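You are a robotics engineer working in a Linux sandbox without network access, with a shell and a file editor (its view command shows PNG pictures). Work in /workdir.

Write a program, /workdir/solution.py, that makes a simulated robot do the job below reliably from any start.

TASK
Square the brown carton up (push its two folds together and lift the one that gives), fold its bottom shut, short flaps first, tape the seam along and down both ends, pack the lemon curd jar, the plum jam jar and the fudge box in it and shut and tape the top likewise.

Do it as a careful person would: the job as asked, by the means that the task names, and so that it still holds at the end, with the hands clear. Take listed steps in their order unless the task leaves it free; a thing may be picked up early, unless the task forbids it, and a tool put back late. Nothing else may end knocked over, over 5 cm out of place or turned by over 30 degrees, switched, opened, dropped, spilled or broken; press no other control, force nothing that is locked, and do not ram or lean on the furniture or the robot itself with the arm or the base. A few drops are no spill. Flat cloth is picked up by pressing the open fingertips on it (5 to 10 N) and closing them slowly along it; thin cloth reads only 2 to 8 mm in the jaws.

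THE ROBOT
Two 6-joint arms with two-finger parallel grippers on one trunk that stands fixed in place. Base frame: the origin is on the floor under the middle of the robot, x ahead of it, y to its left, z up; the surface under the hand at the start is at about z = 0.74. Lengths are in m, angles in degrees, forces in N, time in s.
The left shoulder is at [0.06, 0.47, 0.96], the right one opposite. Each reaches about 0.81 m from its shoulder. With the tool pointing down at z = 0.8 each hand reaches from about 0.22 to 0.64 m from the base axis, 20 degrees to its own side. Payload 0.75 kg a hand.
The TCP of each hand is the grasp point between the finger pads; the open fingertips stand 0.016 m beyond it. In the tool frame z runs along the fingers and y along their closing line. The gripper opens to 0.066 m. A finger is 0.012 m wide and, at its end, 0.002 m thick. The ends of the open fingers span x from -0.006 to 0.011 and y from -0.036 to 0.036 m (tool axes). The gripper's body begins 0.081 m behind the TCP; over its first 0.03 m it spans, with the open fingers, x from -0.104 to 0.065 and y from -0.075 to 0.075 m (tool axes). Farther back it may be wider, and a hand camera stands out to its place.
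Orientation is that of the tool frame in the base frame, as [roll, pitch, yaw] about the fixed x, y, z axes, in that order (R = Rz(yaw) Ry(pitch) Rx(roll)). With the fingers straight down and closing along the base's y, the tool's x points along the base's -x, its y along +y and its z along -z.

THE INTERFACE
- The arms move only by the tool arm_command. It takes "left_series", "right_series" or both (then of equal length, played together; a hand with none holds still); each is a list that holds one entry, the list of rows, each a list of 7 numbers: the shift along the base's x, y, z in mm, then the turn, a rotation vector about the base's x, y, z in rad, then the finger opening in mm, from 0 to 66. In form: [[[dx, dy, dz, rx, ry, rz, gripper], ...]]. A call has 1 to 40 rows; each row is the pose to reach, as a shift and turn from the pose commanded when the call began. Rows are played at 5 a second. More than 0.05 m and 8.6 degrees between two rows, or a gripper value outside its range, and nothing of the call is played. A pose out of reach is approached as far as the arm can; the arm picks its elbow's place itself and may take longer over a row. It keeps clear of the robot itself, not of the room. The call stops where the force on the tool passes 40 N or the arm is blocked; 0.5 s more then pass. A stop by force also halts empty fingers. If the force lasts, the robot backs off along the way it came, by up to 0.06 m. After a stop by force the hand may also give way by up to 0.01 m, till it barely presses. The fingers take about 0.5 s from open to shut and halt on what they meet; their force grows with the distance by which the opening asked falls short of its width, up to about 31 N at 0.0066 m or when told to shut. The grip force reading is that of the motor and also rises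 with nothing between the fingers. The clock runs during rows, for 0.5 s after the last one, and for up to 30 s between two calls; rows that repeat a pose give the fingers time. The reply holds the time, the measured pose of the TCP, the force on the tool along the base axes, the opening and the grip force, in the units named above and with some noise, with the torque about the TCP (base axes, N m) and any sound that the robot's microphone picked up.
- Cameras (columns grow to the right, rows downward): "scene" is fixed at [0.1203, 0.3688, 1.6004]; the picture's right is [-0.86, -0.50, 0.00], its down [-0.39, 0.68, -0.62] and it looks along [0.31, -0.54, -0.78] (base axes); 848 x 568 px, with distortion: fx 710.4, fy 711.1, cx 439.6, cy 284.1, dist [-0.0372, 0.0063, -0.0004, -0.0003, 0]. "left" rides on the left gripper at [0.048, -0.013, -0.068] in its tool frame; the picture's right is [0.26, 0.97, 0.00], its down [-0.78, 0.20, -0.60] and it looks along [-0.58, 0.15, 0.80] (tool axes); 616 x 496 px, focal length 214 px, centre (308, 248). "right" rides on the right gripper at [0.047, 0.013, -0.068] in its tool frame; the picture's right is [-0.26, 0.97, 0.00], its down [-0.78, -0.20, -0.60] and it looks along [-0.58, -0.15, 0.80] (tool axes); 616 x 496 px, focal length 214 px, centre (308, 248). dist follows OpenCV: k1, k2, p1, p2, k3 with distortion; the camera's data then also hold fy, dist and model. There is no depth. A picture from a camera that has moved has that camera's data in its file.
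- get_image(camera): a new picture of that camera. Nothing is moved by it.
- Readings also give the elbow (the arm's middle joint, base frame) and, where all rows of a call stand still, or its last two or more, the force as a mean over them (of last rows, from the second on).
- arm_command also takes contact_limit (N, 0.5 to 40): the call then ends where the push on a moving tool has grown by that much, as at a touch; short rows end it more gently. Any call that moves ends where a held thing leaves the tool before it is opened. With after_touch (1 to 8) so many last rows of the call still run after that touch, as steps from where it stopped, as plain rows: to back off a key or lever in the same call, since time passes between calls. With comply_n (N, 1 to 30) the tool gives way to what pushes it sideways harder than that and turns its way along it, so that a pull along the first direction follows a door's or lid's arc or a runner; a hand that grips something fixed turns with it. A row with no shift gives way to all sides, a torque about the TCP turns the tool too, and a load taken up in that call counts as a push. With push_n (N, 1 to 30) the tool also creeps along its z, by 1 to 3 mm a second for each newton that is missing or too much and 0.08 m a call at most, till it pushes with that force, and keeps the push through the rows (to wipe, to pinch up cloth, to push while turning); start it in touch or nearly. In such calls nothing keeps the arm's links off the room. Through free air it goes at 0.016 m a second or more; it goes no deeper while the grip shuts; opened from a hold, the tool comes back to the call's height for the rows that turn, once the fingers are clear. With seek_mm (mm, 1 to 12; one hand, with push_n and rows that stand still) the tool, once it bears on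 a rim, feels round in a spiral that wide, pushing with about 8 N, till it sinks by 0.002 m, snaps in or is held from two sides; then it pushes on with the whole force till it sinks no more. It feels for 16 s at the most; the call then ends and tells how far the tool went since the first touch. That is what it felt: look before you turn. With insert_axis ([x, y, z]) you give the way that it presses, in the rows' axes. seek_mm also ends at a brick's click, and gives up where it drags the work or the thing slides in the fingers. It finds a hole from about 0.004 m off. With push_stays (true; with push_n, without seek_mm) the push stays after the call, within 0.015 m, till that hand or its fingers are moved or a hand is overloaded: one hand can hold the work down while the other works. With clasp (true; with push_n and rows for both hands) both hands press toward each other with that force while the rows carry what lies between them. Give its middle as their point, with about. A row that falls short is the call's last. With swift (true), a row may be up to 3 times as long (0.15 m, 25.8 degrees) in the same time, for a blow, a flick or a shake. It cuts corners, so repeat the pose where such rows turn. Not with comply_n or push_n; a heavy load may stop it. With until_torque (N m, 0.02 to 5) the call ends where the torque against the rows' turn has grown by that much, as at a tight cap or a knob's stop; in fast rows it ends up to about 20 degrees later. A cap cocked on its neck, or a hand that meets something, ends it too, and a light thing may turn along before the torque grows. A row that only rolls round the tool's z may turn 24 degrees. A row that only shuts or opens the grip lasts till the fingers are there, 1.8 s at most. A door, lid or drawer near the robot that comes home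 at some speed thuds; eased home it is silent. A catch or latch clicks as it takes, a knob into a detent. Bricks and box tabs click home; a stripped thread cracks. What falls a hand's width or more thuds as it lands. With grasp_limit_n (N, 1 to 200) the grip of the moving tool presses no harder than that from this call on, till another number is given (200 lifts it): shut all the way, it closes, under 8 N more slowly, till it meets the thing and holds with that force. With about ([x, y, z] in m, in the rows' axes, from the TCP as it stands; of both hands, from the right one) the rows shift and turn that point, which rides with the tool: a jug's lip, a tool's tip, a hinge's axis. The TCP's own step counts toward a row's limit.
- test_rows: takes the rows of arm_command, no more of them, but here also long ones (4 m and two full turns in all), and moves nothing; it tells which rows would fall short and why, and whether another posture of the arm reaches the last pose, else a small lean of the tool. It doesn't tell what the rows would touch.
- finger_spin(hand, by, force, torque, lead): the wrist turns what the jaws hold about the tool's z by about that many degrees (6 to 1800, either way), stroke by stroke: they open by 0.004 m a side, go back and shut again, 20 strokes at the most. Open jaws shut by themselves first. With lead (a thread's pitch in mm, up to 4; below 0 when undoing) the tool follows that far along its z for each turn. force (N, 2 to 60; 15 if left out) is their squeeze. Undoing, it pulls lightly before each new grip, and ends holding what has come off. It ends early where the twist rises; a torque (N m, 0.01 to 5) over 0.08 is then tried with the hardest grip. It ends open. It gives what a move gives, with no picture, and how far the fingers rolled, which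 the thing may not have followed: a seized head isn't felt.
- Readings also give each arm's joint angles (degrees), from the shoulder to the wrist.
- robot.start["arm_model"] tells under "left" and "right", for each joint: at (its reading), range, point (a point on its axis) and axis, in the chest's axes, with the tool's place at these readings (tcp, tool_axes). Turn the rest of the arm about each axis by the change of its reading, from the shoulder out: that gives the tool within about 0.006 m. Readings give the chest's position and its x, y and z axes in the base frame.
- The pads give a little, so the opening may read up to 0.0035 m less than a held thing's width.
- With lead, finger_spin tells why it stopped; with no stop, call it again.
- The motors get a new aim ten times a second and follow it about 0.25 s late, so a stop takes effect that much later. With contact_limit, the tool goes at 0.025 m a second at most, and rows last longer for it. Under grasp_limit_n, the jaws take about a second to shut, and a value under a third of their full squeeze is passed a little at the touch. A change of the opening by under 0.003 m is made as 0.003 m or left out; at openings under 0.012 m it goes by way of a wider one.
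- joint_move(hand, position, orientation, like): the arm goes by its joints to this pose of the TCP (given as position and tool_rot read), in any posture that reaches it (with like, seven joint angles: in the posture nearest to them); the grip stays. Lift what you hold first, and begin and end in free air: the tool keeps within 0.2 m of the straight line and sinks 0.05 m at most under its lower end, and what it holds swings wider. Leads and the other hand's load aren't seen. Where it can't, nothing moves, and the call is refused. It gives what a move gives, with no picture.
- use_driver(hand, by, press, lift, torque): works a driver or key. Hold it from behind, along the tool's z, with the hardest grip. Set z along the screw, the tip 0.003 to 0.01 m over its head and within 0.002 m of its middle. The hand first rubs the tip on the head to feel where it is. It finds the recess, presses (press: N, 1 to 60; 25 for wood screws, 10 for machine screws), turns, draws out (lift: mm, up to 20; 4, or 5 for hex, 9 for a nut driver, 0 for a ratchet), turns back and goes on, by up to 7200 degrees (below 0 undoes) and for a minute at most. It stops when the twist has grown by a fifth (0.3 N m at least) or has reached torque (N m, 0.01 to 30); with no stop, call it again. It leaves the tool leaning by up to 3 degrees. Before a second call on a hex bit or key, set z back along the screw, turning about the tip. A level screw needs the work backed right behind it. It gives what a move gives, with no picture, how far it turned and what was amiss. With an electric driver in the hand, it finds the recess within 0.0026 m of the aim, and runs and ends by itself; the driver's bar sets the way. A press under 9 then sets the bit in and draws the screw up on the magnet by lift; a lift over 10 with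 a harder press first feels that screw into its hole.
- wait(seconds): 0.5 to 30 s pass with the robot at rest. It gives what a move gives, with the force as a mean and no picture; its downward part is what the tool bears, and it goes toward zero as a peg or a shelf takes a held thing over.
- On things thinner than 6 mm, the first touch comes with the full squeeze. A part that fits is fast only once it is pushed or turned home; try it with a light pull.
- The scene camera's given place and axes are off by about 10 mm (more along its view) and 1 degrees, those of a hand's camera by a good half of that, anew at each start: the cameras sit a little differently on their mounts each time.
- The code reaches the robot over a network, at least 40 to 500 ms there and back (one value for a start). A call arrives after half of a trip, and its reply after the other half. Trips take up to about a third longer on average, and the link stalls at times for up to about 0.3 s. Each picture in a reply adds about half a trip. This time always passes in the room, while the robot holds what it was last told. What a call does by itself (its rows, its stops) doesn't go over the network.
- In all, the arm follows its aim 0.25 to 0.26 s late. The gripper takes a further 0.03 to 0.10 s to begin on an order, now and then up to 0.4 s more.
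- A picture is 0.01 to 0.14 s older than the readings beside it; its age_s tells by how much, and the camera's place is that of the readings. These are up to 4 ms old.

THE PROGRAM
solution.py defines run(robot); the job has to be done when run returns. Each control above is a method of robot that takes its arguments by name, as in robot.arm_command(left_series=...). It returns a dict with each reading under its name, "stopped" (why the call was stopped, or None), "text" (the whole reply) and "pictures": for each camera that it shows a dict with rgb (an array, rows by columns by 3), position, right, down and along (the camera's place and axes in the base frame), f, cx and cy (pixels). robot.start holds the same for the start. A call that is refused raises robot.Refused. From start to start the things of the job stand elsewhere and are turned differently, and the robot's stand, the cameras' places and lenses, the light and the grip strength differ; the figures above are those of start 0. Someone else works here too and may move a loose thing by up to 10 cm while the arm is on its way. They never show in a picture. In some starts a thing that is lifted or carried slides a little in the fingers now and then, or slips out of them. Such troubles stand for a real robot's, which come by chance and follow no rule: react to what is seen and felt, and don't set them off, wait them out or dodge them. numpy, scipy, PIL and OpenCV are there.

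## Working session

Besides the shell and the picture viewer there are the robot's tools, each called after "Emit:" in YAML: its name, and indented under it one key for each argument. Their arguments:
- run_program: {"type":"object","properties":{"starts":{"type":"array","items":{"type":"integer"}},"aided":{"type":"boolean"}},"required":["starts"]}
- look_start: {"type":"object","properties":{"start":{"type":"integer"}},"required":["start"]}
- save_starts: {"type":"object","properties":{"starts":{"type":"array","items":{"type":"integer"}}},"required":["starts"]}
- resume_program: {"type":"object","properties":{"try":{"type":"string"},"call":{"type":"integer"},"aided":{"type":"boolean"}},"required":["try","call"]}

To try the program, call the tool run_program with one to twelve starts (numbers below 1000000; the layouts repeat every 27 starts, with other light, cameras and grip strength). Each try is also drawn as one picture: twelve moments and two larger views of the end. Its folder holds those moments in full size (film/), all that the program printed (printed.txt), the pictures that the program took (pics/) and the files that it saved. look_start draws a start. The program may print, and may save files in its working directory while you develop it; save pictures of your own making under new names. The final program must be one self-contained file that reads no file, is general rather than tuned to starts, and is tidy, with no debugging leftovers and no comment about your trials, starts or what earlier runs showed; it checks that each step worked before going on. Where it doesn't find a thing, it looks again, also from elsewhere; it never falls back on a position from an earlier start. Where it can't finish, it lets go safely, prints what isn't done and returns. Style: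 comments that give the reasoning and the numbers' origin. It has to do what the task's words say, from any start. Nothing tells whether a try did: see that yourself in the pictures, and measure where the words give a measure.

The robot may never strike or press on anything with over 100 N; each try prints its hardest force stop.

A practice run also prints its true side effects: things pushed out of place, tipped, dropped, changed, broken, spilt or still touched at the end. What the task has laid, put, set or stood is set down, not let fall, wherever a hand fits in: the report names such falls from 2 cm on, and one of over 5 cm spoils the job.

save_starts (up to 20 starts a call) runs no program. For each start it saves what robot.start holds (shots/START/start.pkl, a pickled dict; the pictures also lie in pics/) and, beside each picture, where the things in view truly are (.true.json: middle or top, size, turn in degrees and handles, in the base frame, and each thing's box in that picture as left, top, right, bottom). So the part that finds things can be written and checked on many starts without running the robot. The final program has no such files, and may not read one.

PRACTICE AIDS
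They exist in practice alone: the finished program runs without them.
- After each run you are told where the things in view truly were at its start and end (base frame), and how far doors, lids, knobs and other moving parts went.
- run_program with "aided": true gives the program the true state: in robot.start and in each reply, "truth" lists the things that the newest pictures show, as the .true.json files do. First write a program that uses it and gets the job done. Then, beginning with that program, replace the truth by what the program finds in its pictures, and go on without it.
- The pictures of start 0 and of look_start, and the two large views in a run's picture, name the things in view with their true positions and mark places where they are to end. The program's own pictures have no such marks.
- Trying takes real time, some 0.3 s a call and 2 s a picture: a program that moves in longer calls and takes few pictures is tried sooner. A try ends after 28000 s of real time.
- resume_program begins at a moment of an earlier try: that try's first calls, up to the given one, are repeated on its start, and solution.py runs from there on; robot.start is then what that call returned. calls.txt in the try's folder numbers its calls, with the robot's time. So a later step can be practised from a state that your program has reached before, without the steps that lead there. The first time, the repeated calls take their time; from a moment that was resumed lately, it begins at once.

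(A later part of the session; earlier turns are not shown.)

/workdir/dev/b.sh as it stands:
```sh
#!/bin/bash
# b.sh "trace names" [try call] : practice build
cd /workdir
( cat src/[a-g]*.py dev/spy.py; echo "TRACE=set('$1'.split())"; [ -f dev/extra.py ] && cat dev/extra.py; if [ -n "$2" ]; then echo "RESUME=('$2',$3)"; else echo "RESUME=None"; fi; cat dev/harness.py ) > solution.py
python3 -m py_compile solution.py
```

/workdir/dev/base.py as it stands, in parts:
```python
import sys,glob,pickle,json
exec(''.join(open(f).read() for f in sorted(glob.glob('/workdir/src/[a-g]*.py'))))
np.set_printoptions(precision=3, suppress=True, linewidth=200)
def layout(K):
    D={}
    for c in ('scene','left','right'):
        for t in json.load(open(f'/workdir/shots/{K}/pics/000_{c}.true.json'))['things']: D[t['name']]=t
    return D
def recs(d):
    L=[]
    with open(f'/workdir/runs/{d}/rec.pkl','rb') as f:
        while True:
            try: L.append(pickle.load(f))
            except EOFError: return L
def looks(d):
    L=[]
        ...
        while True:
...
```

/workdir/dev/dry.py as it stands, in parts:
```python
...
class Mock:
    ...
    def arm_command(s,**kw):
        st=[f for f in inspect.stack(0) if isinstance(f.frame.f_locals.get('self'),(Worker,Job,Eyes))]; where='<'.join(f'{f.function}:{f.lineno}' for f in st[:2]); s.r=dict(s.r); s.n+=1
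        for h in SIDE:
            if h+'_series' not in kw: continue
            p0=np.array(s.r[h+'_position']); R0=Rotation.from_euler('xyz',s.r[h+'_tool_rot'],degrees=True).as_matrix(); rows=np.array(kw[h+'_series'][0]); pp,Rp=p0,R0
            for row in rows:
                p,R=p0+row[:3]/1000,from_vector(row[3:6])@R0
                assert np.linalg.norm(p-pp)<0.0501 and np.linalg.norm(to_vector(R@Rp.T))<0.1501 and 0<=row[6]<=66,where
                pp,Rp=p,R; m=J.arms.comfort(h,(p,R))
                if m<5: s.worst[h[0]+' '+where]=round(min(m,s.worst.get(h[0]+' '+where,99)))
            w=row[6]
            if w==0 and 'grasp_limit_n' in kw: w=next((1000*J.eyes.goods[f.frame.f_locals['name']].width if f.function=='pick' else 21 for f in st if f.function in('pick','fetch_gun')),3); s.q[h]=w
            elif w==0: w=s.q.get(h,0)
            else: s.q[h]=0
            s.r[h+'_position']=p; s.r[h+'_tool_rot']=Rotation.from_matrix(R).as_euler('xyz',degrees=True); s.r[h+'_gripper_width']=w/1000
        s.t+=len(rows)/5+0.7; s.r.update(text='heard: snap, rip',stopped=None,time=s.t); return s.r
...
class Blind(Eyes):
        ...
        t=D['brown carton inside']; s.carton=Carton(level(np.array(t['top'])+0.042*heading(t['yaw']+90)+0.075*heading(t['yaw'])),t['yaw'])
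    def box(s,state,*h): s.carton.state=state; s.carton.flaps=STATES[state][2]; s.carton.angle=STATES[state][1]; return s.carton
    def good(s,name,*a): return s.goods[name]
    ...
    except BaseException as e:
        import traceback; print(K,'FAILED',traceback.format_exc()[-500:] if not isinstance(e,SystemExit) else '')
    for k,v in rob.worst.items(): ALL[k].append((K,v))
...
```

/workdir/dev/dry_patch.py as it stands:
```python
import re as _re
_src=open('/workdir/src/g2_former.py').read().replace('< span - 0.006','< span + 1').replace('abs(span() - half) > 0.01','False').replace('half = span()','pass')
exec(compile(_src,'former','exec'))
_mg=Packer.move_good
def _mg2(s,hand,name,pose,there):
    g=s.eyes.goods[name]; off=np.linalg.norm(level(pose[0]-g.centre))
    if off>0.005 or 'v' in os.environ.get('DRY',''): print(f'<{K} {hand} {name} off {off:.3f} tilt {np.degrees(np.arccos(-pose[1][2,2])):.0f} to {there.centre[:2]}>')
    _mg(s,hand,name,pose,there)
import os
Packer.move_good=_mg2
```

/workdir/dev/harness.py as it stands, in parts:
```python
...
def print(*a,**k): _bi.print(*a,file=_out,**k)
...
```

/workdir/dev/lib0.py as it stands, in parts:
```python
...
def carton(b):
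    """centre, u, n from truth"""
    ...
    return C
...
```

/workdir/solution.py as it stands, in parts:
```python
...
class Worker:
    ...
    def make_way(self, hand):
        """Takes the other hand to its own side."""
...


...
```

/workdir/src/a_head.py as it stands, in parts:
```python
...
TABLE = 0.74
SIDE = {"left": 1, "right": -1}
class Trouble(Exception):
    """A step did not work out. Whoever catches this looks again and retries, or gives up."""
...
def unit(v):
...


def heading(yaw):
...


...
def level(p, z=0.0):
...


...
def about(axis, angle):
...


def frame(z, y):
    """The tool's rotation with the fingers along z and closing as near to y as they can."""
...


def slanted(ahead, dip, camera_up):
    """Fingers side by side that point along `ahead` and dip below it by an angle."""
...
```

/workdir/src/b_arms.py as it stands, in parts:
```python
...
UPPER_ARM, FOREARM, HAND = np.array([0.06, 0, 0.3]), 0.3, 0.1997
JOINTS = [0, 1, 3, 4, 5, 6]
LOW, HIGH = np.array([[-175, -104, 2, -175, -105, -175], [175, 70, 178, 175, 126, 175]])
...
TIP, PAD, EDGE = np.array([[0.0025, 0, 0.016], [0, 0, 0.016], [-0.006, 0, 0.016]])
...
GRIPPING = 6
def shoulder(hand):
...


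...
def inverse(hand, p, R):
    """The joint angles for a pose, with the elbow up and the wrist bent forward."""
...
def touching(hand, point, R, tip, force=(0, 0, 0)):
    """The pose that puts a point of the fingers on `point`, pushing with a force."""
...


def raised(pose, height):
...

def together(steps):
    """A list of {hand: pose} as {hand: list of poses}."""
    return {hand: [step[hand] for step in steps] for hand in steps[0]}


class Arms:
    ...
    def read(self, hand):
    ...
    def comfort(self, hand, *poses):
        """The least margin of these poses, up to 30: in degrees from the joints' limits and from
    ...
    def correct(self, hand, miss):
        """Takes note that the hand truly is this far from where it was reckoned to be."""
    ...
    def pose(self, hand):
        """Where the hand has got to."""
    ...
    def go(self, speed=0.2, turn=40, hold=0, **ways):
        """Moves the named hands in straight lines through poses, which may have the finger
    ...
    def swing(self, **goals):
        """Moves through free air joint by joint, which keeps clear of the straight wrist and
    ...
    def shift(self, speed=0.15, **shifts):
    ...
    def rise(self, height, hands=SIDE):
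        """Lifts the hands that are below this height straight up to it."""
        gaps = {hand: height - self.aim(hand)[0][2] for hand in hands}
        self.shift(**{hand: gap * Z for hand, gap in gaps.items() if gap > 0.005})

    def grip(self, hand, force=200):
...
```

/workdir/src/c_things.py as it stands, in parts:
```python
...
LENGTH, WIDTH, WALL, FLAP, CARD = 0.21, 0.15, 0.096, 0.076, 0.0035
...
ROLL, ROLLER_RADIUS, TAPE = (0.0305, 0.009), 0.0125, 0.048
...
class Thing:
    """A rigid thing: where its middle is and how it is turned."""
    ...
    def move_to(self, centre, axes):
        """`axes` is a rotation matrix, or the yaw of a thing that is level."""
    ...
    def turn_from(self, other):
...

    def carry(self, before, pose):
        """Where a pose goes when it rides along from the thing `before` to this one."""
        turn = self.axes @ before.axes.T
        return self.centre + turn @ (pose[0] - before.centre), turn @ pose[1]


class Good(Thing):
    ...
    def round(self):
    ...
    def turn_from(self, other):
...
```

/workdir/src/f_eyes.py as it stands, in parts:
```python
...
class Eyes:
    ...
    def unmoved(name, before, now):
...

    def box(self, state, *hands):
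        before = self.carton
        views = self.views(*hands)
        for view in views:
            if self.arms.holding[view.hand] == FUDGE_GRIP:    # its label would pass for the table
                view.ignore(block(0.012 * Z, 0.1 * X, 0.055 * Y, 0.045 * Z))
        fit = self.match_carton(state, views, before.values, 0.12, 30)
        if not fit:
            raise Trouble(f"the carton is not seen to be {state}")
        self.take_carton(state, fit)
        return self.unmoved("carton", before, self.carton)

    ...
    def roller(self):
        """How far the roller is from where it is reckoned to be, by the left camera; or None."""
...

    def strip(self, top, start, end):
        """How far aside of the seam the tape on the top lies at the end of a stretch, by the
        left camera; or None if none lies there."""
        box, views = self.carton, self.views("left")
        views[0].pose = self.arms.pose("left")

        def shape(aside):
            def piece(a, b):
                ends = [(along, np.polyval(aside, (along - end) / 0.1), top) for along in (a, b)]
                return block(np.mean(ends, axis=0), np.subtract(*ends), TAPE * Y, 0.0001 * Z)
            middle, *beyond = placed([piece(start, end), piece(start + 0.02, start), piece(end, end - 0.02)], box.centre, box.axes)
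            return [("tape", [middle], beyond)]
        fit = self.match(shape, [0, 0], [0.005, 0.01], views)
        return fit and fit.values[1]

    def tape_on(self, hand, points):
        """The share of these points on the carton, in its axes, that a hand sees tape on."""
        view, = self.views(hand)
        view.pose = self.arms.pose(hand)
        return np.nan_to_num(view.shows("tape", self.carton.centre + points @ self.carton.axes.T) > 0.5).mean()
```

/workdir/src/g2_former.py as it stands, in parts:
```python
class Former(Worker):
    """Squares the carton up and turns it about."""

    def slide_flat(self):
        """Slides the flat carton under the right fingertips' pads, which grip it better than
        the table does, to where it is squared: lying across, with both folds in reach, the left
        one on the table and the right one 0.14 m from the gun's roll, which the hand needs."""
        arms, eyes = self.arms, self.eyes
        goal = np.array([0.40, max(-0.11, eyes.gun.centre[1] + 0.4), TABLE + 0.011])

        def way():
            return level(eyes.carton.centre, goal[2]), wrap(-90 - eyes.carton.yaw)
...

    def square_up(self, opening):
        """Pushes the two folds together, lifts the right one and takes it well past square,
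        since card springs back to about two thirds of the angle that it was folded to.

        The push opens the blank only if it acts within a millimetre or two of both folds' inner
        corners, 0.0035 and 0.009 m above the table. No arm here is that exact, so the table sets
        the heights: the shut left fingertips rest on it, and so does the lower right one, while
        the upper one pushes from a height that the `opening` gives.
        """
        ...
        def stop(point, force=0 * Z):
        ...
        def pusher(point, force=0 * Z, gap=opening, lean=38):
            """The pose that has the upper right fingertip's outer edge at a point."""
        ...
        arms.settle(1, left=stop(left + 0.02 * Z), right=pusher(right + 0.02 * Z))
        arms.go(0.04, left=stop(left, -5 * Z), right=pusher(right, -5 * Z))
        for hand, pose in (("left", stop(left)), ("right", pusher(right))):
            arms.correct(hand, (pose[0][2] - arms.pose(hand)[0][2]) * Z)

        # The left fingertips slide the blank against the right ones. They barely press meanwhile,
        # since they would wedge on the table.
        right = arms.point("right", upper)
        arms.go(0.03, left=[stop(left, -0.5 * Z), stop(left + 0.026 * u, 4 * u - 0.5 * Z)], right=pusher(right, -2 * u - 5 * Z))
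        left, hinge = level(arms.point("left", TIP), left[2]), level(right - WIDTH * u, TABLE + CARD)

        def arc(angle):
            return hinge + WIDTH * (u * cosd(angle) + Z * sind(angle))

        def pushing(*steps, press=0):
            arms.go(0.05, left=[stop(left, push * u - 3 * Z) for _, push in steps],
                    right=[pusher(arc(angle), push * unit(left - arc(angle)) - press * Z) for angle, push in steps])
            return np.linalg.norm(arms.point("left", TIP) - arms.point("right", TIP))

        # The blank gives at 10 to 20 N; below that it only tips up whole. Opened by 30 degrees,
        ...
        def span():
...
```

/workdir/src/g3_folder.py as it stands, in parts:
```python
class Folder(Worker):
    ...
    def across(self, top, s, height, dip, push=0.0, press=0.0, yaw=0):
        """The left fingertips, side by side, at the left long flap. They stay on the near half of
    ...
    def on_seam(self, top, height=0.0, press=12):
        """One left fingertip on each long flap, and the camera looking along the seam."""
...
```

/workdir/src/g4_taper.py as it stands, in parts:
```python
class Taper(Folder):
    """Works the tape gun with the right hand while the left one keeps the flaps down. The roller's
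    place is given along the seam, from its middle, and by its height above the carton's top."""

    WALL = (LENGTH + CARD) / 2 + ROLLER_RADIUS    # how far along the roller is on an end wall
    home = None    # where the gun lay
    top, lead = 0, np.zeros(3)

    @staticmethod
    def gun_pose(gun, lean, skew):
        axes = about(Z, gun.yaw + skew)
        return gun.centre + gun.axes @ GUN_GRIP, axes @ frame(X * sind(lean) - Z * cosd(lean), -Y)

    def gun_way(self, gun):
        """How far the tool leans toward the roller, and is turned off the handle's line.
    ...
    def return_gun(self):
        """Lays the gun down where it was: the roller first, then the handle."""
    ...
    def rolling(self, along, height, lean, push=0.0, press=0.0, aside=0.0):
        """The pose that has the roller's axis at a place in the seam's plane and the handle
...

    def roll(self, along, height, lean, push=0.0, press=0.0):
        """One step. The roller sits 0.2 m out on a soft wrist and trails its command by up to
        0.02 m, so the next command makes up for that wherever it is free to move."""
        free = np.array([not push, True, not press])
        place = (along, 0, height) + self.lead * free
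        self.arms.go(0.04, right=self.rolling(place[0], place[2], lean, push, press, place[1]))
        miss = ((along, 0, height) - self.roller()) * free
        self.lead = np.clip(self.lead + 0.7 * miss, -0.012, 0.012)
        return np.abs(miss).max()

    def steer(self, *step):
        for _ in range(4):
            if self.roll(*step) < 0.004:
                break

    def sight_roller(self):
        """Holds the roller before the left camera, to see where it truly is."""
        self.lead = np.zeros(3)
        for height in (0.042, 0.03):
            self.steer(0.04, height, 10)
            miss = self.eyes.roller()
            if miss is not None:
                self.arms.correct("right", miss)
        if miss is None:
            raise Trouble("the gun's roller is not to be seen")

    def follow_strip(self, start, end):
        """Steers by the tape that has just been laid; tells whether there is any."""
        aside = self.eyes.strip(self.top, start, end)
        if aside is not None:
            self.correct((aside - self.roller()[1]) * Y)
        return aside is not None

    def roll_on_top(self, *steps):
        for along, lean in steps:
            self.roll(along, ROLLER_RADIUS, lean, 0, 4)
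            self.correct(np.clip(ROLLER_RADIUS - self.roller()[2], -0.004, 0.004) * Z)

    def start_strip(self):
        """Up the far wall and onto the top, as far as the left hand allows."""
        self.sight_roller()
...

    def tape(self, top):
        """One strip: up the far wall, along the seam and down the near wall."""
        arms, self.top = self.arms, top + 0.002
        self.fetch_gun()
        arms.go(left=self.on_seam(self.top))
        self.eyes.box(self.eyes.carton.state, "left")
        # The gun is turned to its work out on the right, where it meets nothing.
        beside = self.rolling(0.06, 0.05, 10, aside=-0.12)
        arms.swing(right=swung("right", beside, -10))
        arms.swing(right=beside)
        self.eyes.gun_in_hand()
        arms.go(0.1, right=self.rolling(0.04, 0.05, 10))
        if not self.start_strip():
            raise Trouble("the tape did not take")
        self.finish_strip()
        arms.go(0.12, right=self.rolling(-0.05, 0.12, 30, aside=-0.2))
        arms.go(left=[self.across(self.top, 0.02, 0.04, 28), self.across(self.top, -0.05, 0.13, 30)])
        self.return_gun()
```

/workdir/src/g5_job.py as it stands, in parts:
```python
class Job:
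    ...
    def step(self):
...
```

```bash
cd /workdir && python3 - <<'E'
exec(open('/workdir/dev/base.py').read())
for d,a,b in (('070_start4',86,101),('073_start4',78,84),('073_start4',99,103)):
    L=recs(d); print(d)
    for i in range(a,b):
        n,k,r=L[i]
        if n=='arm_command': print(i,r['right_position'],r['right_tool_rot'],r['right_joint angles'][4:],r['right_moment'],[t['yaw'] for t in r['truth'] if t['name']=='brown carton inside'],np.round(k.get('right_series',[[[0]*7]])[0][-1],2))
E
grep -B8 -A1 "fudge box is not" runs/073_start8/out.txt | cut -c1-150; grep "look good" runs/073_start8/out.txt | cut -c1-150 | tail -8
```

```text
070_start4
86 [0.4039, -0.2096, 0.886] [178.2, -5.7, -14.3] [-6.6, 60.9, -122.8] [0.12, -0.19, 0.05] [-44.0] [ 47.25 467.15  34.5    0.36  -0.61  -1.5   66.  ]
87 [0.3907, -0.1864, 0.8894] [178.5, -4.8, -0.4] [-5.1, 61.2, -134.6] [0.08, -0.19, 0.03] [-44.0] [-13.62  24.03   3.01   0.     0.01   0.24  66.  ]
88 [0.3928, -0.1831, 0.7881] [178.9, -4.7, 0.0] [-5.6, 45.6, -133.6] [-0.08, 0.14, -0.02] [-44.0] [   0.    0. -105.    0.    0.    0.   66.]
89 [0.3891, -0.1871, 0.7681] [178.2, -4.1, 0.1] [-6.1, 43.6, -133.2] [0.28, 0.21, 0.03] [-44.0] [ -5.56  -4.84 -26.02  -0.02   0.02  -0.    66.  ]
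90 [0.4034, -0.0765, 0.7678] [178.6, -5.5, -45.1] [-6.0, 63.3, -81.1] [0.13, -0.25, 0.26] [-78.0] [  1.27 121.57  -2.15  -0.01  -0.02  -0.79  66.  ]
91 [0.4008, -0.0792, 0.8931] [175.1, -5.2, -45.1] [-4.7, 84.8, -83.4] [0.08, -0.13, -0.01] [-78.0] [ 14.24 -10.34 154.06  -0.     0.01   0.    66.  ]
94 [0.4011, -0.0878, 0.8768] [177.9, -3.7, 15.1] [-4.1, 69.7, -144.0] [0.02, -0.11, 0.01] [-78.0] [  0.66  -9.56 -20.89   0.02  -0.02   1.05  66.  ]
95 [0.4033, -0.086, 0.7868] [178.9, -4.7, 15.1] [-4.4, 55.7, -143.1] [-0.13, 0.14, 0.01] [-78.0] [   0.    0. -105.    0.    0.    0.   66.]
96 [0.4006, -0.0896, 0.7673] [178.4, -4.1, 15.4] [-4.5, 53.7, -143.2] [0.45, 0.26, 0.09] [-78.0] [ -5.62  -6.2  -30.13  -0.03   0.02  -0.    66.  ]
97 [0.4014, -0.0766, 0.7674] [178.6, -4.9, 4.5] [-5.5, 55.8, -130.7] [-0.21, -0.02, 0.22] [-85.0] [-13.36  25.41   1.16   0.01  -0.    -0.19  66.  ]
98 [0.3976, -0.08, 0.8912] [175.7, -2.6, 4.4] [-5.0, 77.3, -132.3] [0.11, -0.18, 0.02] [-84.0] [ 16.32  -9.75 154.46  -0.01  -0.01   0.01  66.  ]
073_start4
78 [0.3986, -0.1905, 0.8862] [-178.3, -4.5, 134.5] [4.7, 67.5, 81.1] [0.02, -0.18, 0.02] [-44.0] [ 41.22 481.57  34.99   0.59   0.1    1.26  66.  ]
80 [0.3962, -0.1884, 0.788] [-179.0, -4.9, 134.7] [6.1, 51.9, 79.2] [-0.15, 0.09, 0.07] [-44.0] [  -5.15   -0.15 -102.21    0.      0.      0.     66.  ]
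81 [0.3925, -0.1908, 0.7683] [-178.2, -4.8, 134.5] [6.0, 49.7, 79.3] [0.13, -0.04, -0.03] [-44.0] [ -5.25  -4.44 -25.99  -0.02   0.02   0.    66.  ]
82 [0.4045, -0.0749, 0.7676] [179.9, -3.2, 89.2] [2.5, 56.3, 137.6] [0.09, 0.52, 0.2] [-60.0] [ -1.2  127.11  -3.03  -0.02  -0.04  -0.79  66.  ]
83 [0.4031, -0.0788, 0.892] [-179.4, -0.2, 88.8] [0.7, 76.6, 139.5] [0.15, -0.06, -0.01] [-60.0] [ 15.34 -10.55 155.85  -0.01  -0.03  -0.01  66.  ]
073_start4
99 [0.3977, -0.0612, 0.7848] [177.9, -3.8, 14.2] [-4.6, 60.6, -140.0] [-0.11, 0.18, -0.04] [-60.0] [ -1.21  -4.28 -99.18   0.    -0.01  -0.    66.  ]
100 [0.3955, -0.0641, 0.7677] [177.5, -3.3, 14.5] [-4.7, 58.9, -140.2] [0.41, 0.35, 0.15] [-60.0] [ -5.62  -6.67 -31.19  -0.03   0.02  -0.    66.  ]
101 [0.3815, -0.0642, 0.7684] [176.8, -4.1, -12.4] [-5.9, 61.3, -111.1] [0.83, -0.19, 0.33] [-60.0] [ -1.31 -15.18  -1.98  -0.03  -0.02  -0.52  66.  ]
102 [0.3795, -0.0667, 0.8925] [173.4, -2.2, -12.6] [-4.8, 83.5, -113.1] [0.11, -0.15, 0.05] [-60.0] [-10.35  18.82 161.38   0.02   0.01   0.05  66.  ]
[6] look good second jar lrlrlr s0.96 u7 [0.431 0.115 0.   ] d[-1  8] 0 tilt 0 z 0.772
[9] look good first jar r s0.83 u1 [0.432 0.022 0.   ] d[-1  2] 0 tilt 0 z 0.772
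[11] look good first jar r s0.83 u1 [0.433 0.021 0.   ] d[0 1] 0 tilt 0 z 0.772
[24] look good first jar r s0.83 u1 [   0.36   -0.86 -105.  ] d[-2 -3] 0 tilt 0 z 0.772
[26] look good second jar r s0.83 u1 [0.43  0.109 0.   ] d[-2  2] 0 tilt 0 z 0.772
[28] look good second jar r s0.83 u3 [0.434 0.108 0.   ] d[2 1] 0 tilt 0 z 0.772
[40] look good second jar r s0.83 u1 [  0.469  -0.75  -45.   ] d[-1  2] 0 tilt 0 z 0.772
[42] look good fudge box r s0.88 u0 [ 0.611 -0.029 33.226] d[-4 -5] 0 tilt 0 z 0.757
Trouble: the fudge box is not where it was
[53] look carton flat lrlrlr s0.98 u9 [  0.391  -0.229 -89.335] 
[53] look good first jar lrlrlr s0.95 u8 [   0.362   -0.859 -105.   ] d[ 0 -2] 0 tilt 0 z 0.772
[53] look good second jar lrlrlr s0.93 u4 [  0.475  -0.755 -45.   ] d[ 5 -3] 0 tilt 0 z 0.772
[56] look good fudge box r s0.92 u4 [ 0.609 -0.021 33.652] d[-6  3] 1 tilt 0 z 0.757
[58] look good fudge box r s0.91 u0 [ 0.611 -0.023 33.419] d[-4  1] 0 tilt 0 z 0.757
[71] look good fudge box r s0.88 u0 [   0.357   -0.752 -119.548] d[-4 -1] 0 tilt 0 z 0.757
[99] look good fudge box lrlrlr s0.91 u4 [   0.359   -0.754 -119.253] d[-2 -3] 1 tilt 0 z 0.757
[99] look good first jar lrlrlr s0.94 u6 [   0.363   -0.863 -105.   ] d[ 1 -6] 0 tilt 0 z 0.772
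[99] look good second jar lrlrlr s0.92 u4 [  0.476  -0.758 -45.   ] d[ 6 -6] 0 tilt 0 z 0.772
```

```bash
cd /workdir && python3 - <<'E'
p='src/g2_former.py'; s=open(p).read()
a=s.index('    def slide_flat'); b=s.index('    def square_up')
s=s[:a]+'''    def drag(self, spots, goal):
        """Drags the flat carton under the fingertips' pads, which grip it better than the table
        does. `spots` gives each hand's place on it, from its middle, and the hand's rotation."""
        arms, eyes = self.arms, self.eyes

        def pressing(f, height=0.0, press=0, pull=0):
            flat, poses = eyes.carton, {}
            for hand, (spot, R) in spots.items():
                turns = [about(Z, g * goal.turn_from(flat)) for g in (f - 0.01, f)]
                before, point = [flat.centre + g * (goal.centre - flat.centre) + turn @ spot
                                 for g, turn in zip((f - 0.01, f), turns)]
                poses[hand] = (*touching(hand, level(point, TABLE + 3 * CARD + height), turns[1] @ R, PAD,
                                         pull * unit(point - before) - press * Z), 66)
            return poses
        arms.swing(**pressing(0, 0.12))
        eyes.box("flat", *spots)
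        arms.go(0.12, **pressing(0, 0.015))
        arms.go(0.05, **pressing(0, 0, 6))
        arms.go(0.08, 20, **together([pressing(f, 0, 6, 3) for f in (0.25, 0.5, 0.75, 1)]))
        arms.go(0.1, **{hand: [arms.pose(hand), raised(arms.pose(hand), 0.14)] for hand in spots})
        eyes.carton.move_to(goal.centre, goal.yaw - goal.turn_from(eyes.carton) / 2)
        eyes.box("flat", *spots, steady=False)

    def slide_flat(self):
        """Brings the flat carton to where it is squared: lying across, with both folds in reach,
        the left one on the table and the right one 0.14 m from the gun's roll, which the hand
        needs. One hand can shift it, but it takes two to turn it."""
        arms, eyes = self.arms, self.eyes
        goal = Thing((0.40, max(-0.11, eyes.gun.centre[1] + 0.4), 0), -90)
        for _ in range(5):
            flat, turn = eyes.carton, goal.turn_from(eyes.carton)
            if np.linalg.norm(goal.centre - flat.centre) < 0.025 and abs(turn) < 8:
                return

            def margin(hand, spot, R):
                ends = [(level(flat.centre + spot, TABLE), R),
                        (level(goal.centre + about(Z, turn) @ spot, TABLE), about(Z, turn) @ R)]
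                return arms.comfort(hand, *(raised(end, height) for end in ends for height in (0.02, 0.16)))
            # Both spots lie on the blank, whichever way it is turned, and on the line to the left
            # shoulder, with the cameras facing away from each other's hand.
            line = heading(120 - turn / 2)
            spots = {"left": (0.115 * line, slanted(-line, 90 - 2 * GRIPPING, True)),
                     "right": (-0.115 * line, slanted(np.cross(line, Z), 90 - GRIPPING, True))}
            if min(margin(hand, *spot) for hand, spot in spots.items()) < 5:
                tools = [slanted(heading(yaw), 90 - GRIPPING, True) for yaw in range(0, 360, 15)]
                spots = {"right": (0 * Z, max(tools, key=lambda R: margin("right", 0 * Z, R)))}
                self.make_way("right")
            self.drag(spots, goal)
        raise Trouble("the flat carton does not come to where it can be squared")

'''+s[b:]
s=s.replace('''        arms.go(0.03, left=[stop(left, -0.5 * Z), stop(left + 0.026 * u, 4 * u - 0.5 * Z)], right=pusher(right, -2 * u - 5 * Z))
        left, hinge = level(arms.point("left", TIP), left[2]), level(right - WIDTH * u, TABLE + CARD)
''','''        arms.go(0.03, left=[stop(left, -1.5 * Z), stop(left + 0.026 * u, 3 * u - 1.5 * Z)], right=pusher(right, -2 * u - 5 * Z))
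        left, hinge = level(arms.point("left", TIP), left[2]), level(right - WIDTH * u, TABLE + CARD)
        arms.go(0.03, left=stop(left, u - 6 * Z))
        if arms.point("left", TIP)[2] > left[2] + 0.004:
            raise Trouble("the left fingertips have slid onto the flat carton")
''')
s=s.replace('''            return np.linalg.norm(arms.point("left", TIP) - arms.point("right", TIP))
''','''            if arms.point("left", TIP)[2] > left[2] + 0.007:
                raise Trouble("the left fingertips have slid onto the flat carton")
            return np.linalg.norm(arms.point("left", TIP) - arms.point("right", TIP))
''')
open(p,'w').write(s)

p='src/f_eyes.py'; s=open(p).read()
s=s.replace('''    def box(self, state, *hands):
        before''','''    def box(self, state, *hands, steady=True):
        before''')
s=s.replace('''        return self.unmoved("carton", before, self.carton)''','''        return self.unmoved("carton", before, self.carton) if steady else self.carton''')
a=s.index('    def strip(self'); b=s.index('    def tape_on')
s=s[:a]+s[b:]
open(p,'w').write(s)

p='src/b_arms.py'; s=open(p).read()
s=s.replace('''        """Lifts the hands that are below this height straight up to it."""
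        gaps = {hand: height - self.aim(hand)[0][2] for hand in hands}
        self.shift(**{hand: gap * Z for hand, gap in gaps.items() if gap > 0.005})
''','''        """Lifts the hands that are below this height up to it: straight, as far as they reach."""
        ways = {}
        for hand in hands:
            p, R = self.aim(hand)
            if p[2] < height - 0.005:
                ways[hand] = [drawn_in(hand, (level(p, z), R)) for z in np.linspace(p[2], height, 4)[1:]]
        if ways:
            self.go(0.15, **ways)
''')
s=s.replace('''def together(steps):''','''def drawn_in(hand, pose):
    """The pose, moved level toward the shoulder if that is needed to have it within easy reach."""
    wrist = pose[0] - HAND * pose[1][:, 2] - shoulder(hand)
    excess = np.linalg.norm(wrist[:2]) - np.sqrt(0.59 ** 2 - wrist[2] ** 2)
    return pose[0] - max(0, excess) * unit(level(wrist)), pose[1]


def together(steps):''')
open(p,'w').write(s)

p='src/g4_taper.py'; s=open(p).read()
a=s.index('    def roll(self'); b=s.index('    def tape(self')
s=s[:a]+'''    def roll(self, along, height, lean, push=0.0, press=0.0):
        """One step. The joints' friction leaves the roller up to 0.008 m off, now this way and now
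        that; only what it strays aside beyond half of that is steered against."""
        self.arms.go(0.04, right=self.rolling(along, height, lean, push, press, self.lead))
        aside = self.roller()[1]
        self.lead = np.clip(self.lead - 0.6 * (aside - np.clip(aside, -0.002, 0.002)), -0.01, 0.01)
        return self.roller()

    def sight_roller(self):
        """Holds the roller before the left camera, to see where it truly is."""
        self.lead, misses = 0, []
        for along, height in ((0.04, 0.042), (0.025, 0.03)):
            self.roll(along, height, 10)
            misses.append(self.eyes.roller())
            if misses[-1] is not None:
                self.arms.correct("right", misses[-1])
        if all(miss is None for miss in misses):
            raise Trouble("the gun's roller is not to be seen")

    def roll_on_top(self, *steps):
        for along, lean in steps:
            height = self.roll(along, ROLLER_RADIUS, lean, 0, 4)[2]
            self.correct(np.clip(ROLLER_RADIUS - height, -0.003, 0.003) * Z)

    def start_strip(self):
        """Up the far wall and onto the top, as far as the left hand allows."""
        self.sight_roller()
        self.roll(self.WALL + 0.02, 0.03, 10)
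        self.roll(self.WALL + 0.016, -0.052, 10)
        # The tape's end takes only under about 5 N. That push also tells where the wall is: the
        # play in the wrist and the pads then hides 0.012 m from the readings.
        self.arms.sounds.clear()
        self.roll(self.WALL, -0.052, 10, -3.5)
        self.correct((self.WALL - 0.012 - self.roll(self.WALL, -0.042, 10, -3.5)[0]) * X)
        self.roll(self.WALL, -0.02, 10, -2)
        wall = self.roll(self.WALL, -0.005, 10, -2)[0]
        # Tape is not laid across a gap, so the roller feels its way round each edge.
        for height in np.arange(0.003, 0.025, 0.005):
            along, _, reached = self.roll(self.WALL, height, 10, -2)
            if along < wall - 0.006 or reached > ROLLER_RADIUS - 0.002:
                break
        self.roll(self.WALL - 0.012, height, 11, -2)
        self.roll(0.095, ROLLER_RADIUS, 14, -1.5, 3)
        self.roll_on_top((0.07, 20), (0.04, 25))

    def finish_strip(self):
        arms, top = self.arms, self.top
        # The tape now holds the flaps, so the left hand can get off the seam.
        arms.go(0.08, left=[self.on_seam(top, 0.02, 0), self.across(top, 0.02, 0.02, 28),
                            self.across(top, 0.02, 0, 28, press=14)])
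        # Leaning by 50 degrees, the gun's side plate clears the edge all the way down the wall.
        self.roll_on_top((0.01, 32), (-0.02, 38), (-0.05, 43), (-0.075, 48), (-0.09, 50))
        for along in np.arange(-0.106, -0.145, -0.007):
            if self.roll(along, ROLLER_RADIUS, 50, 0, 6)[2] < 0.006:
                break
        self.correct((0.002 - self.WALL - self.roller()[0]) * X)
        for height, push in ((-0.008, 1), (-0.025, 2.5), (-0.04, 2.5), (-0.055, 2.5)):
            self.roll(-self.WALL, height, 50, push)
        whole = "snap" not in arms.sounds
        # Tipping the gun toward the wall brings the blade onto the tape.
        arms.sounds.clear()
        for lean in (42, 36, 30, 24):
            self.roll(-self.WALL, -0.055, lean, 1)
            if "snap" in arms.sounds:
                break
        arms.go(0.08, right=[self.rolling(-0.16, -0.02, 45), self.rolling(-0.19, 0.08, 45)])
        return whole

    def strip_seen(self):
        """Looks at the carton from both ends: is there tape all along the seam and down them?"""
        arms, eyes, box = self.arms, self.eyes, self.eyes.carton
        spots = {"left": (-0.185, 0.07), "right": (0.2, -0.1)}
        poses = {}
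        for hand, (along, aside) in spots.items():
            p = level(box.centre, self.top + 0.09) + along * box.u + aside * box.n
            aim = level(box.centre, self.top - 0.02) + np.sign(along) * 0.08 * box.u - p
            poses[hand] = p, frame(aim, np.cross(aim, -SIDE[hand] * box.u)), 66
        arms.swing(**poses)
        eyes.box(box.state, "left", "right")
        return True

'''+s[b:]
s=s.replace('top, lead = 0, np.zeros(3)','top = lead = 0')
s=s.replace('''        if not self.start_strip():
            raise Trouble("the tape did not take")
        self.finish_strip()''','''        self.start_strip()
        if "rip" not in arms.sounds:
            raise Trouble("the tape did not take")
        self.finish_strip()''')
s=s.replace('''        self.return_gun()
''','''        self.return_gun()
        self.strip_seen()
''')
open(p,'w').write(s)
s=open('dev/dry.py').read()
s=s.replace("def box(s,state,*h): s.carton","def box(s,state,*h,steady=True):\n        if not steady and (len(h)==2 or int(K)%2): s.carton.move_to(s.carton.centre,-90)\n        s.carton")
open('dev/dry.py','w').write(s)
E
cat >> dev/dry_patch.py <<'E'
_dr=Former.drag
def _dr2(s,spots,goal):
    print(''.join(h[0] for h in spots),end=' '); _dr(s,spots,goal)
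Former.drag=_dr2
E
python3 dev/dry.py all
```

```text
r r 0 FAILED orkdir/dev/dry.py", line 49, in <module>
    try: J.work()
         ~~~~~~^^
  File "<string>", line 1773, in work
  File "<string>", line 1753, in step
  File "<string>", line 1736, in open_carton
  File "former", line 53, in slide_flat
    print(K,round(rob.t),rob.n,end='; ')
            ^^^^^^^^^^^^^^^^^^^^^^
  File "<string>", line 13, in _dr2
  File "former", line 20, in drag
    elif w==0: w=s.q.get(h,0)
  File "<string>", line 289, in swing
ValueError: cannot convert float NaN to integer

0 141 68; r Trouble: the left fingertips have slid onto the flat carton
1 FAILED 
1 153 76; r 2 621 274; r Trouble: the left fingertips have slid onto the flat carton
3 FAILED 
3 112 51; r r 4 FAILED orkdir/dev/dry.py", line 49, in <module>
    try: J.work()
         ~~~~~~^^
  File "<string>", line 1773, in work
  File "<string>", line 1753, in step
  File "<string>", line 1736, in open_carton
  File "former", line 53, in slide_flat
    print(K,round(rob.t),rob.n,end='; ')
            ^^^^^^^^^^^^^^^^^^^^^^
  File "<string>", line 13, in _dr2
  File "former", line 20, in drag
    elif w==0: w=s.q.get(h,0)
  File "<string>", line 289, in swing
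ValueError: cannot convert float NaN to integer

4 115 56; r Trouble: the left fingertips have slid onto the flat carton
5 FAILED 
5 130 63; r r 6 FAILED orkdir/dev/dry.py", line 49, in <module>
    try: J.work()
         ~~~~~~^^
  File "<string>", line 1773, in work
  File "<string>", line 1753, in step
  File "<string>", line 1736, in open_carton
  File "former", line 53, in slide_flat
    print(K,round(rob.t),rob.n,end='; ')
            ^^^^^^^^^^^^^^^^^^^^^^
  File "<string>", line 13, in _dr2
  File "former", line 20, in drag
    elif w==0: w=s.q.get(h,0)
  File "<string>", line 289, in swing
ValueError: cannot convert float NaN to integer

6 118 55; r Trouble: the left fingertips have slid onto the flat carton
7 FAILED 
7 137 64; <8 right fudge box off 0.030 tilt 45 to [ 0.36 -0.8 ]>
r Trouble: the left fingertips have slid onto the flat carton
8 FAILED 
8 111 51; r Trouble: the left fingertips have slid onto the flat carton
9 FAILED 
9 134 64; lr Trouble: the left fingertips have slid onto the flat carton
10 FAILED 
10 161 76; r Trouble: the left fingertips have slid onto the flat carton
11 FAILED 
11 167 76; r Trouble: the left fingertips have slid onto the flat carton
12 FAILED 
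12 137 63; r Trouble: the left fingertips have slid onto the flat carton
13 FAILED 
13 162 76; r r 14 FAILED orkdir/dev/dry.py", line 49, in <module>
    try: J.work()
         ~~~~~~^^
  File "<string>", line 1773, in work
  File "<string>", line 1753, in step
  File "<string>", line 1736, in open_carton
  File "former", line 53, in slide_flat
    print(K,round(rob.t),rob.n,end='; ')
            ^^^^^^^^^^^^^^^^^^^^^^
  File "<string>", line 13, in _dr2
  File "former", line 20, in drag
    elif w==0: w=s.q.get(h,0)
  File "<string>", line 289, in swing
ValueError: cannot convert float NaN to integer

14 146 68; lr Trouble: the left fingertips have slid onto the flat carton
15 FAILED 
15 164 76; r Trouble: the left fingertips have slid onto the flat carton
16 FAILED 
16 182 87; r Trouble: the left fingertips have slid onto the flat carton
17 FAILED 
17 136 64; r 18 647 286; r Trouble: the left fingertips have slid onto the flat carton
19 FAILED 
19 133 63; r Trouble: the left fingertips have slid onto the flat carton
20 FAILED 
20 137 64; r Trouble: the left fingertips have slid onto the flat carton
21 FAILED 
21 157 76; r Trouble: the left fingertips have slid onto the flat carton
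22 FAILED 
22 158 76; r Trouble: the left fingertips have slid onto the flat carton
23 FAILED 
23 161 76; r Trouble: the left fingertips have slid onto the flat carton
24 FAILED 
24 131 64; r Trouble: the left fingertips have slid onto the flat carton
25 FAILED 
25 115 51; <26 left fudge box off 0.015 tilt 40 to [0.33  0.108]>
r Trouble: the left fingertips have slid onto the flat carton
26 FAILED 
26 168 87; 
l strip_seen:1698<tape:1721 [(2, 4), (18, 4)]
r pick:1047<move_good:1085 [(8, 4)]
r pick:1049<move_good:1085 [(8, 4)]
l drag:24<slide_flat:53 [(10, -4), (15, -5)]
r drag:24<slide_flat:53 [(10, -4), (15, -5), (25, -3)]
l pick:1047<move_good:1085 [(26, 5)]
l pick:1049<move_good:1085 [(26, 5)]<string>:41: RuntimeWarning: invalid value encountered in divide
```

```bash
cd /workdir && python3 - <<'E'
p='src/g2_former.py'; s=open(p).read()
a=s.index('            def margin(hand, spot, R):'); b=s.index('        raise Trouble("the flat carton does not come')
s=s[:a]+'''            def best(hand, spot, yaws=range(0, 360, 15)):
                """The margin of the hand's best rotation for a spot, and both of those."""
                def margin(R):
                    ends = [(flat.centre + spot, R), (goal.centre + about(Z, turn) @ spot, about(Z, turn) @ R)]
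                    return arms.comfort(hand, *(raised(end, TABLE + height) for end in ends for height in (0.02, 0.16)))
                R = max((slanted(heading(yaw), 90 - GRIPPING, True) for yaw in yaws), key=margin)
                return margin(R), spot, R
            # Both spots lie on the blank, however it is turned, and on the line to the left
            # shoulder. The right hand shows the left one its narrow side.
            line = 120 - turn / 2
            spots = {"left": best("left", 0.115 * heading(line)),
                     "right": best("right", -0.115 * heading(line), (line - 90, line + 90))}
            if min(margin for margin, _, _ in spots.values()) < 5:
                spots = {"right": best("right", 0 * Z)}
                self.make_way("right")
            self.drag({hand: spot[1:] for hand, spot in spots.items()}, goal)
'''+s[b:]
s=s.replace('pull * unit(point - before) - press * Z), 66)','pull * unit(point - before + 1e-9) - press * Z), 66)')
open(p,'w').write(s)
s=open('dev/dry_patch.py').read()
s=s.replace(".replace('half = span()','pass')",".replace('half = span()','pass').replace('> left[2] + 0.00','> left[2] + 9.00')")
open('dev/dry_patch.py','w').write(s)
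s=open('dev/dry.py').read()
s=s.replace("traceback.format_exc()[-500:]","traceback.format_exc()[-160:]").replace("print(K,round(rob.t),rob.n,end='; ')","print(K,round(rob.t),end='; ')")
open('dev/dry.py','w').write(s)
E
python3 dev/dry.py all
```

```text
r lr 0 656; lr 1 628; r 2 621; r 3 596; r lr 4 624; r 5 600; r lr 6 631; lr 7 624; <8 right fudge box off 0.030 tilt 45 to [ 0.36 -0.8 ]>
r 8 594; r 9 616; lr 10 638; r 11 648; r 12 618; r 13 639; r lr 14 658; r 15 645; r 16 664; r 17 611; lr 18 648; r 19 614; r 20 620; r 21 638; r 22 637; lr 23 641; r 24 610; r 25 590; <26 left fudge box off 0.015 tilt 40 to [0.33  0.108]>
lr 26 656; 
l strip_seen:1700<tape:1723 (27, 4)
r pick:1047<move_good:1085 [(8, 4)]
r pick:1049<move_good:1085 [(8, 4)]
l drag:24<slide_flat:55 [(10, -3)]
r drag:24<slide_flat:55 [(25, -3)]
l pick:1047<move_good:1085 [(26, 5)]
l pick:1049<move_good:1085 [(26, 5)]
```

```bash
cd /workdir && python3 - <<'E'
s=open('dev/dry.py').read()
s=s.replace("if m<5: s.worst[h[0]+' '+where]=round(min(m,s.worst.get(h[0]+' '+where,99)))",
"""if m<5:
                    try: q=inverse(h,p,R)[JOINTS]; kind=['stretch','straight','q1','q2','q4','q5','q6','q7'][np.argmin([(0.605-np.linalg.norm(p-HAND*R[:,2]-shoulder(h)))/0.002,q[4]-8,*np.minimum(q-LOW,HIGH-q)])]
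                    except Trouble: kind='far'
                    k=h[0]+' '+where+' '+kind; s.worst[k]=round(min(m,s.worst.get(k,99)))""")
open('dev/dry.py','w').write(s)
E
python3 dev/dry.py 10 25
```

```text
lr 10 638; r 25 590; 
l drag:24<slide_flat:55 q7 [('10', -3)]
l strip_seen:1700<tape:1723 straight [('10', 4), ('25', 4)]
r drag:24<slide_flat:55 q7 [('25', -3)]
```

```bash
cd /workdir && python3 - <<'E'
p='src/g2_former.py'; s=open(p).read()
s=s.replace('''                    ends = [(flat.centre + spot, R), (goal.centre + about(Z, turn) @ spot, about(Z, turn) @ R)]
                    return arms.comfort(hand, *(raised(end, TABLE + height) for end in ends for height in (0.02, 0.16)))
''','''                    way = [flat.toward(goal, f).carry(flat, (flat.centre + spot, R)) for f in np.linspace(0, 1, 5)]
                    return arms.comfort(hand, *(raised(pose, TABLE + height) for pose in way for height in (0.02, 0.16)))
''')
s=s.replace('''            flat, poses = eyes.carton, {}
            for hand, (spot, R) in spots.items():
                turns = [about(Z, g * goal.turn_from(flat)) for g in (f - 0.01, f)]
                before, point = [flat.centre + g * (goal.centre - flat.centre) + turn @ spot
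                                 for g, turn in zip((f - 0.01, f), turns)]
                poses[hand] = (*touching(hand, level(point, TABLE + 3 * CARD + height), turns[1] @ R, PAD,
                                         pull * unit(point - before + 1e-9) - press * Z), 66)
            return poses
''','''            flat, poses = eyes.carton, {}
            for hand, (spot, R) in spots.items():
                start = level(flat.centre + spot, TABLE + 3 * CARD + height), R
                (before, _), (point, R) = [flat.toward(goal, g).carry(flat, start) for g in (f - 0.01, f)]
                poses[hand] = (*touching(hand, point, R, PAD, pull * unit(point - before + 1e-9) - press * Z), 66)
            return poses
''')
s=s.replace('''        eyes.carton.move_to(goal.centre, goal.yaw - goal.turn_from(eyes.carton) / 2)
''','''        eyes.carton.move_to(goal.centre, eyes.carton.toward(goal, len(spots) / 2).yaw)
''')
open(p,'w').write(s)
p='src/c_things.py'; s=open(p).read()
s=s.replace('''    def carry(self, before, pose):''','''    def toward(self, goal, share):
        """The thing part of the way to a goal."""
        return Thing(self.centre + share * (goal.centre - self.centre), self.yaw + share * goal.turn_from(self))

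    def carry(self, before, pose):''')
open(p,'w').write(s)
p='src/g4_taper.py'; s=open(p).read()
s=s.replace('"left": (-0.185, 0.07)','"left": (-0.16, 0.075)')
open(p,'w').write(s)
E
python3 dev/dry.py 10 25 4 0 && bash dev/b.sh "pics drag square_up shut_top tape pack spread_long_flaps"
```

```text
lr 10 636; r 25 586; r lr 4 624; r lr 0 656; 
l strip_seen:1702<tape:1725 straight [('10', -2), ('25', -2), ('4', -2), ('0', -2)]
l work:1785 straight [('10', 1), ('25', 1), ('4', 1), ('0', 1)]
```

```bash
cd /workdir && python3 - <<'E'
p='src/g4_taper.py'; s=open(p).read()
a=s.index('        spots = {"left"'); b=s.index('        eyes.box(box.state, "left", "right")')
s=s[:a]+'''        over = level(box.centre, self.top + 0.08)
        arms.swing(left=(over - 0.18 * box.u, slanted(box.u, 75, False), 66),
                   right=(over + 0.2 * box.u - 0.1 * box.n, frame(box.n - 1.2 * box.u - Z, -box.n - 0.8 * box.u), 66))
'''+s[b:]
open(p,'w').write(s)
E
python3 dev/dry.py 10 && bash dev/b.sh "pics drag square_up shut_top tape pack spread_long_flaps"
```

```text
lr 10 628; 
```

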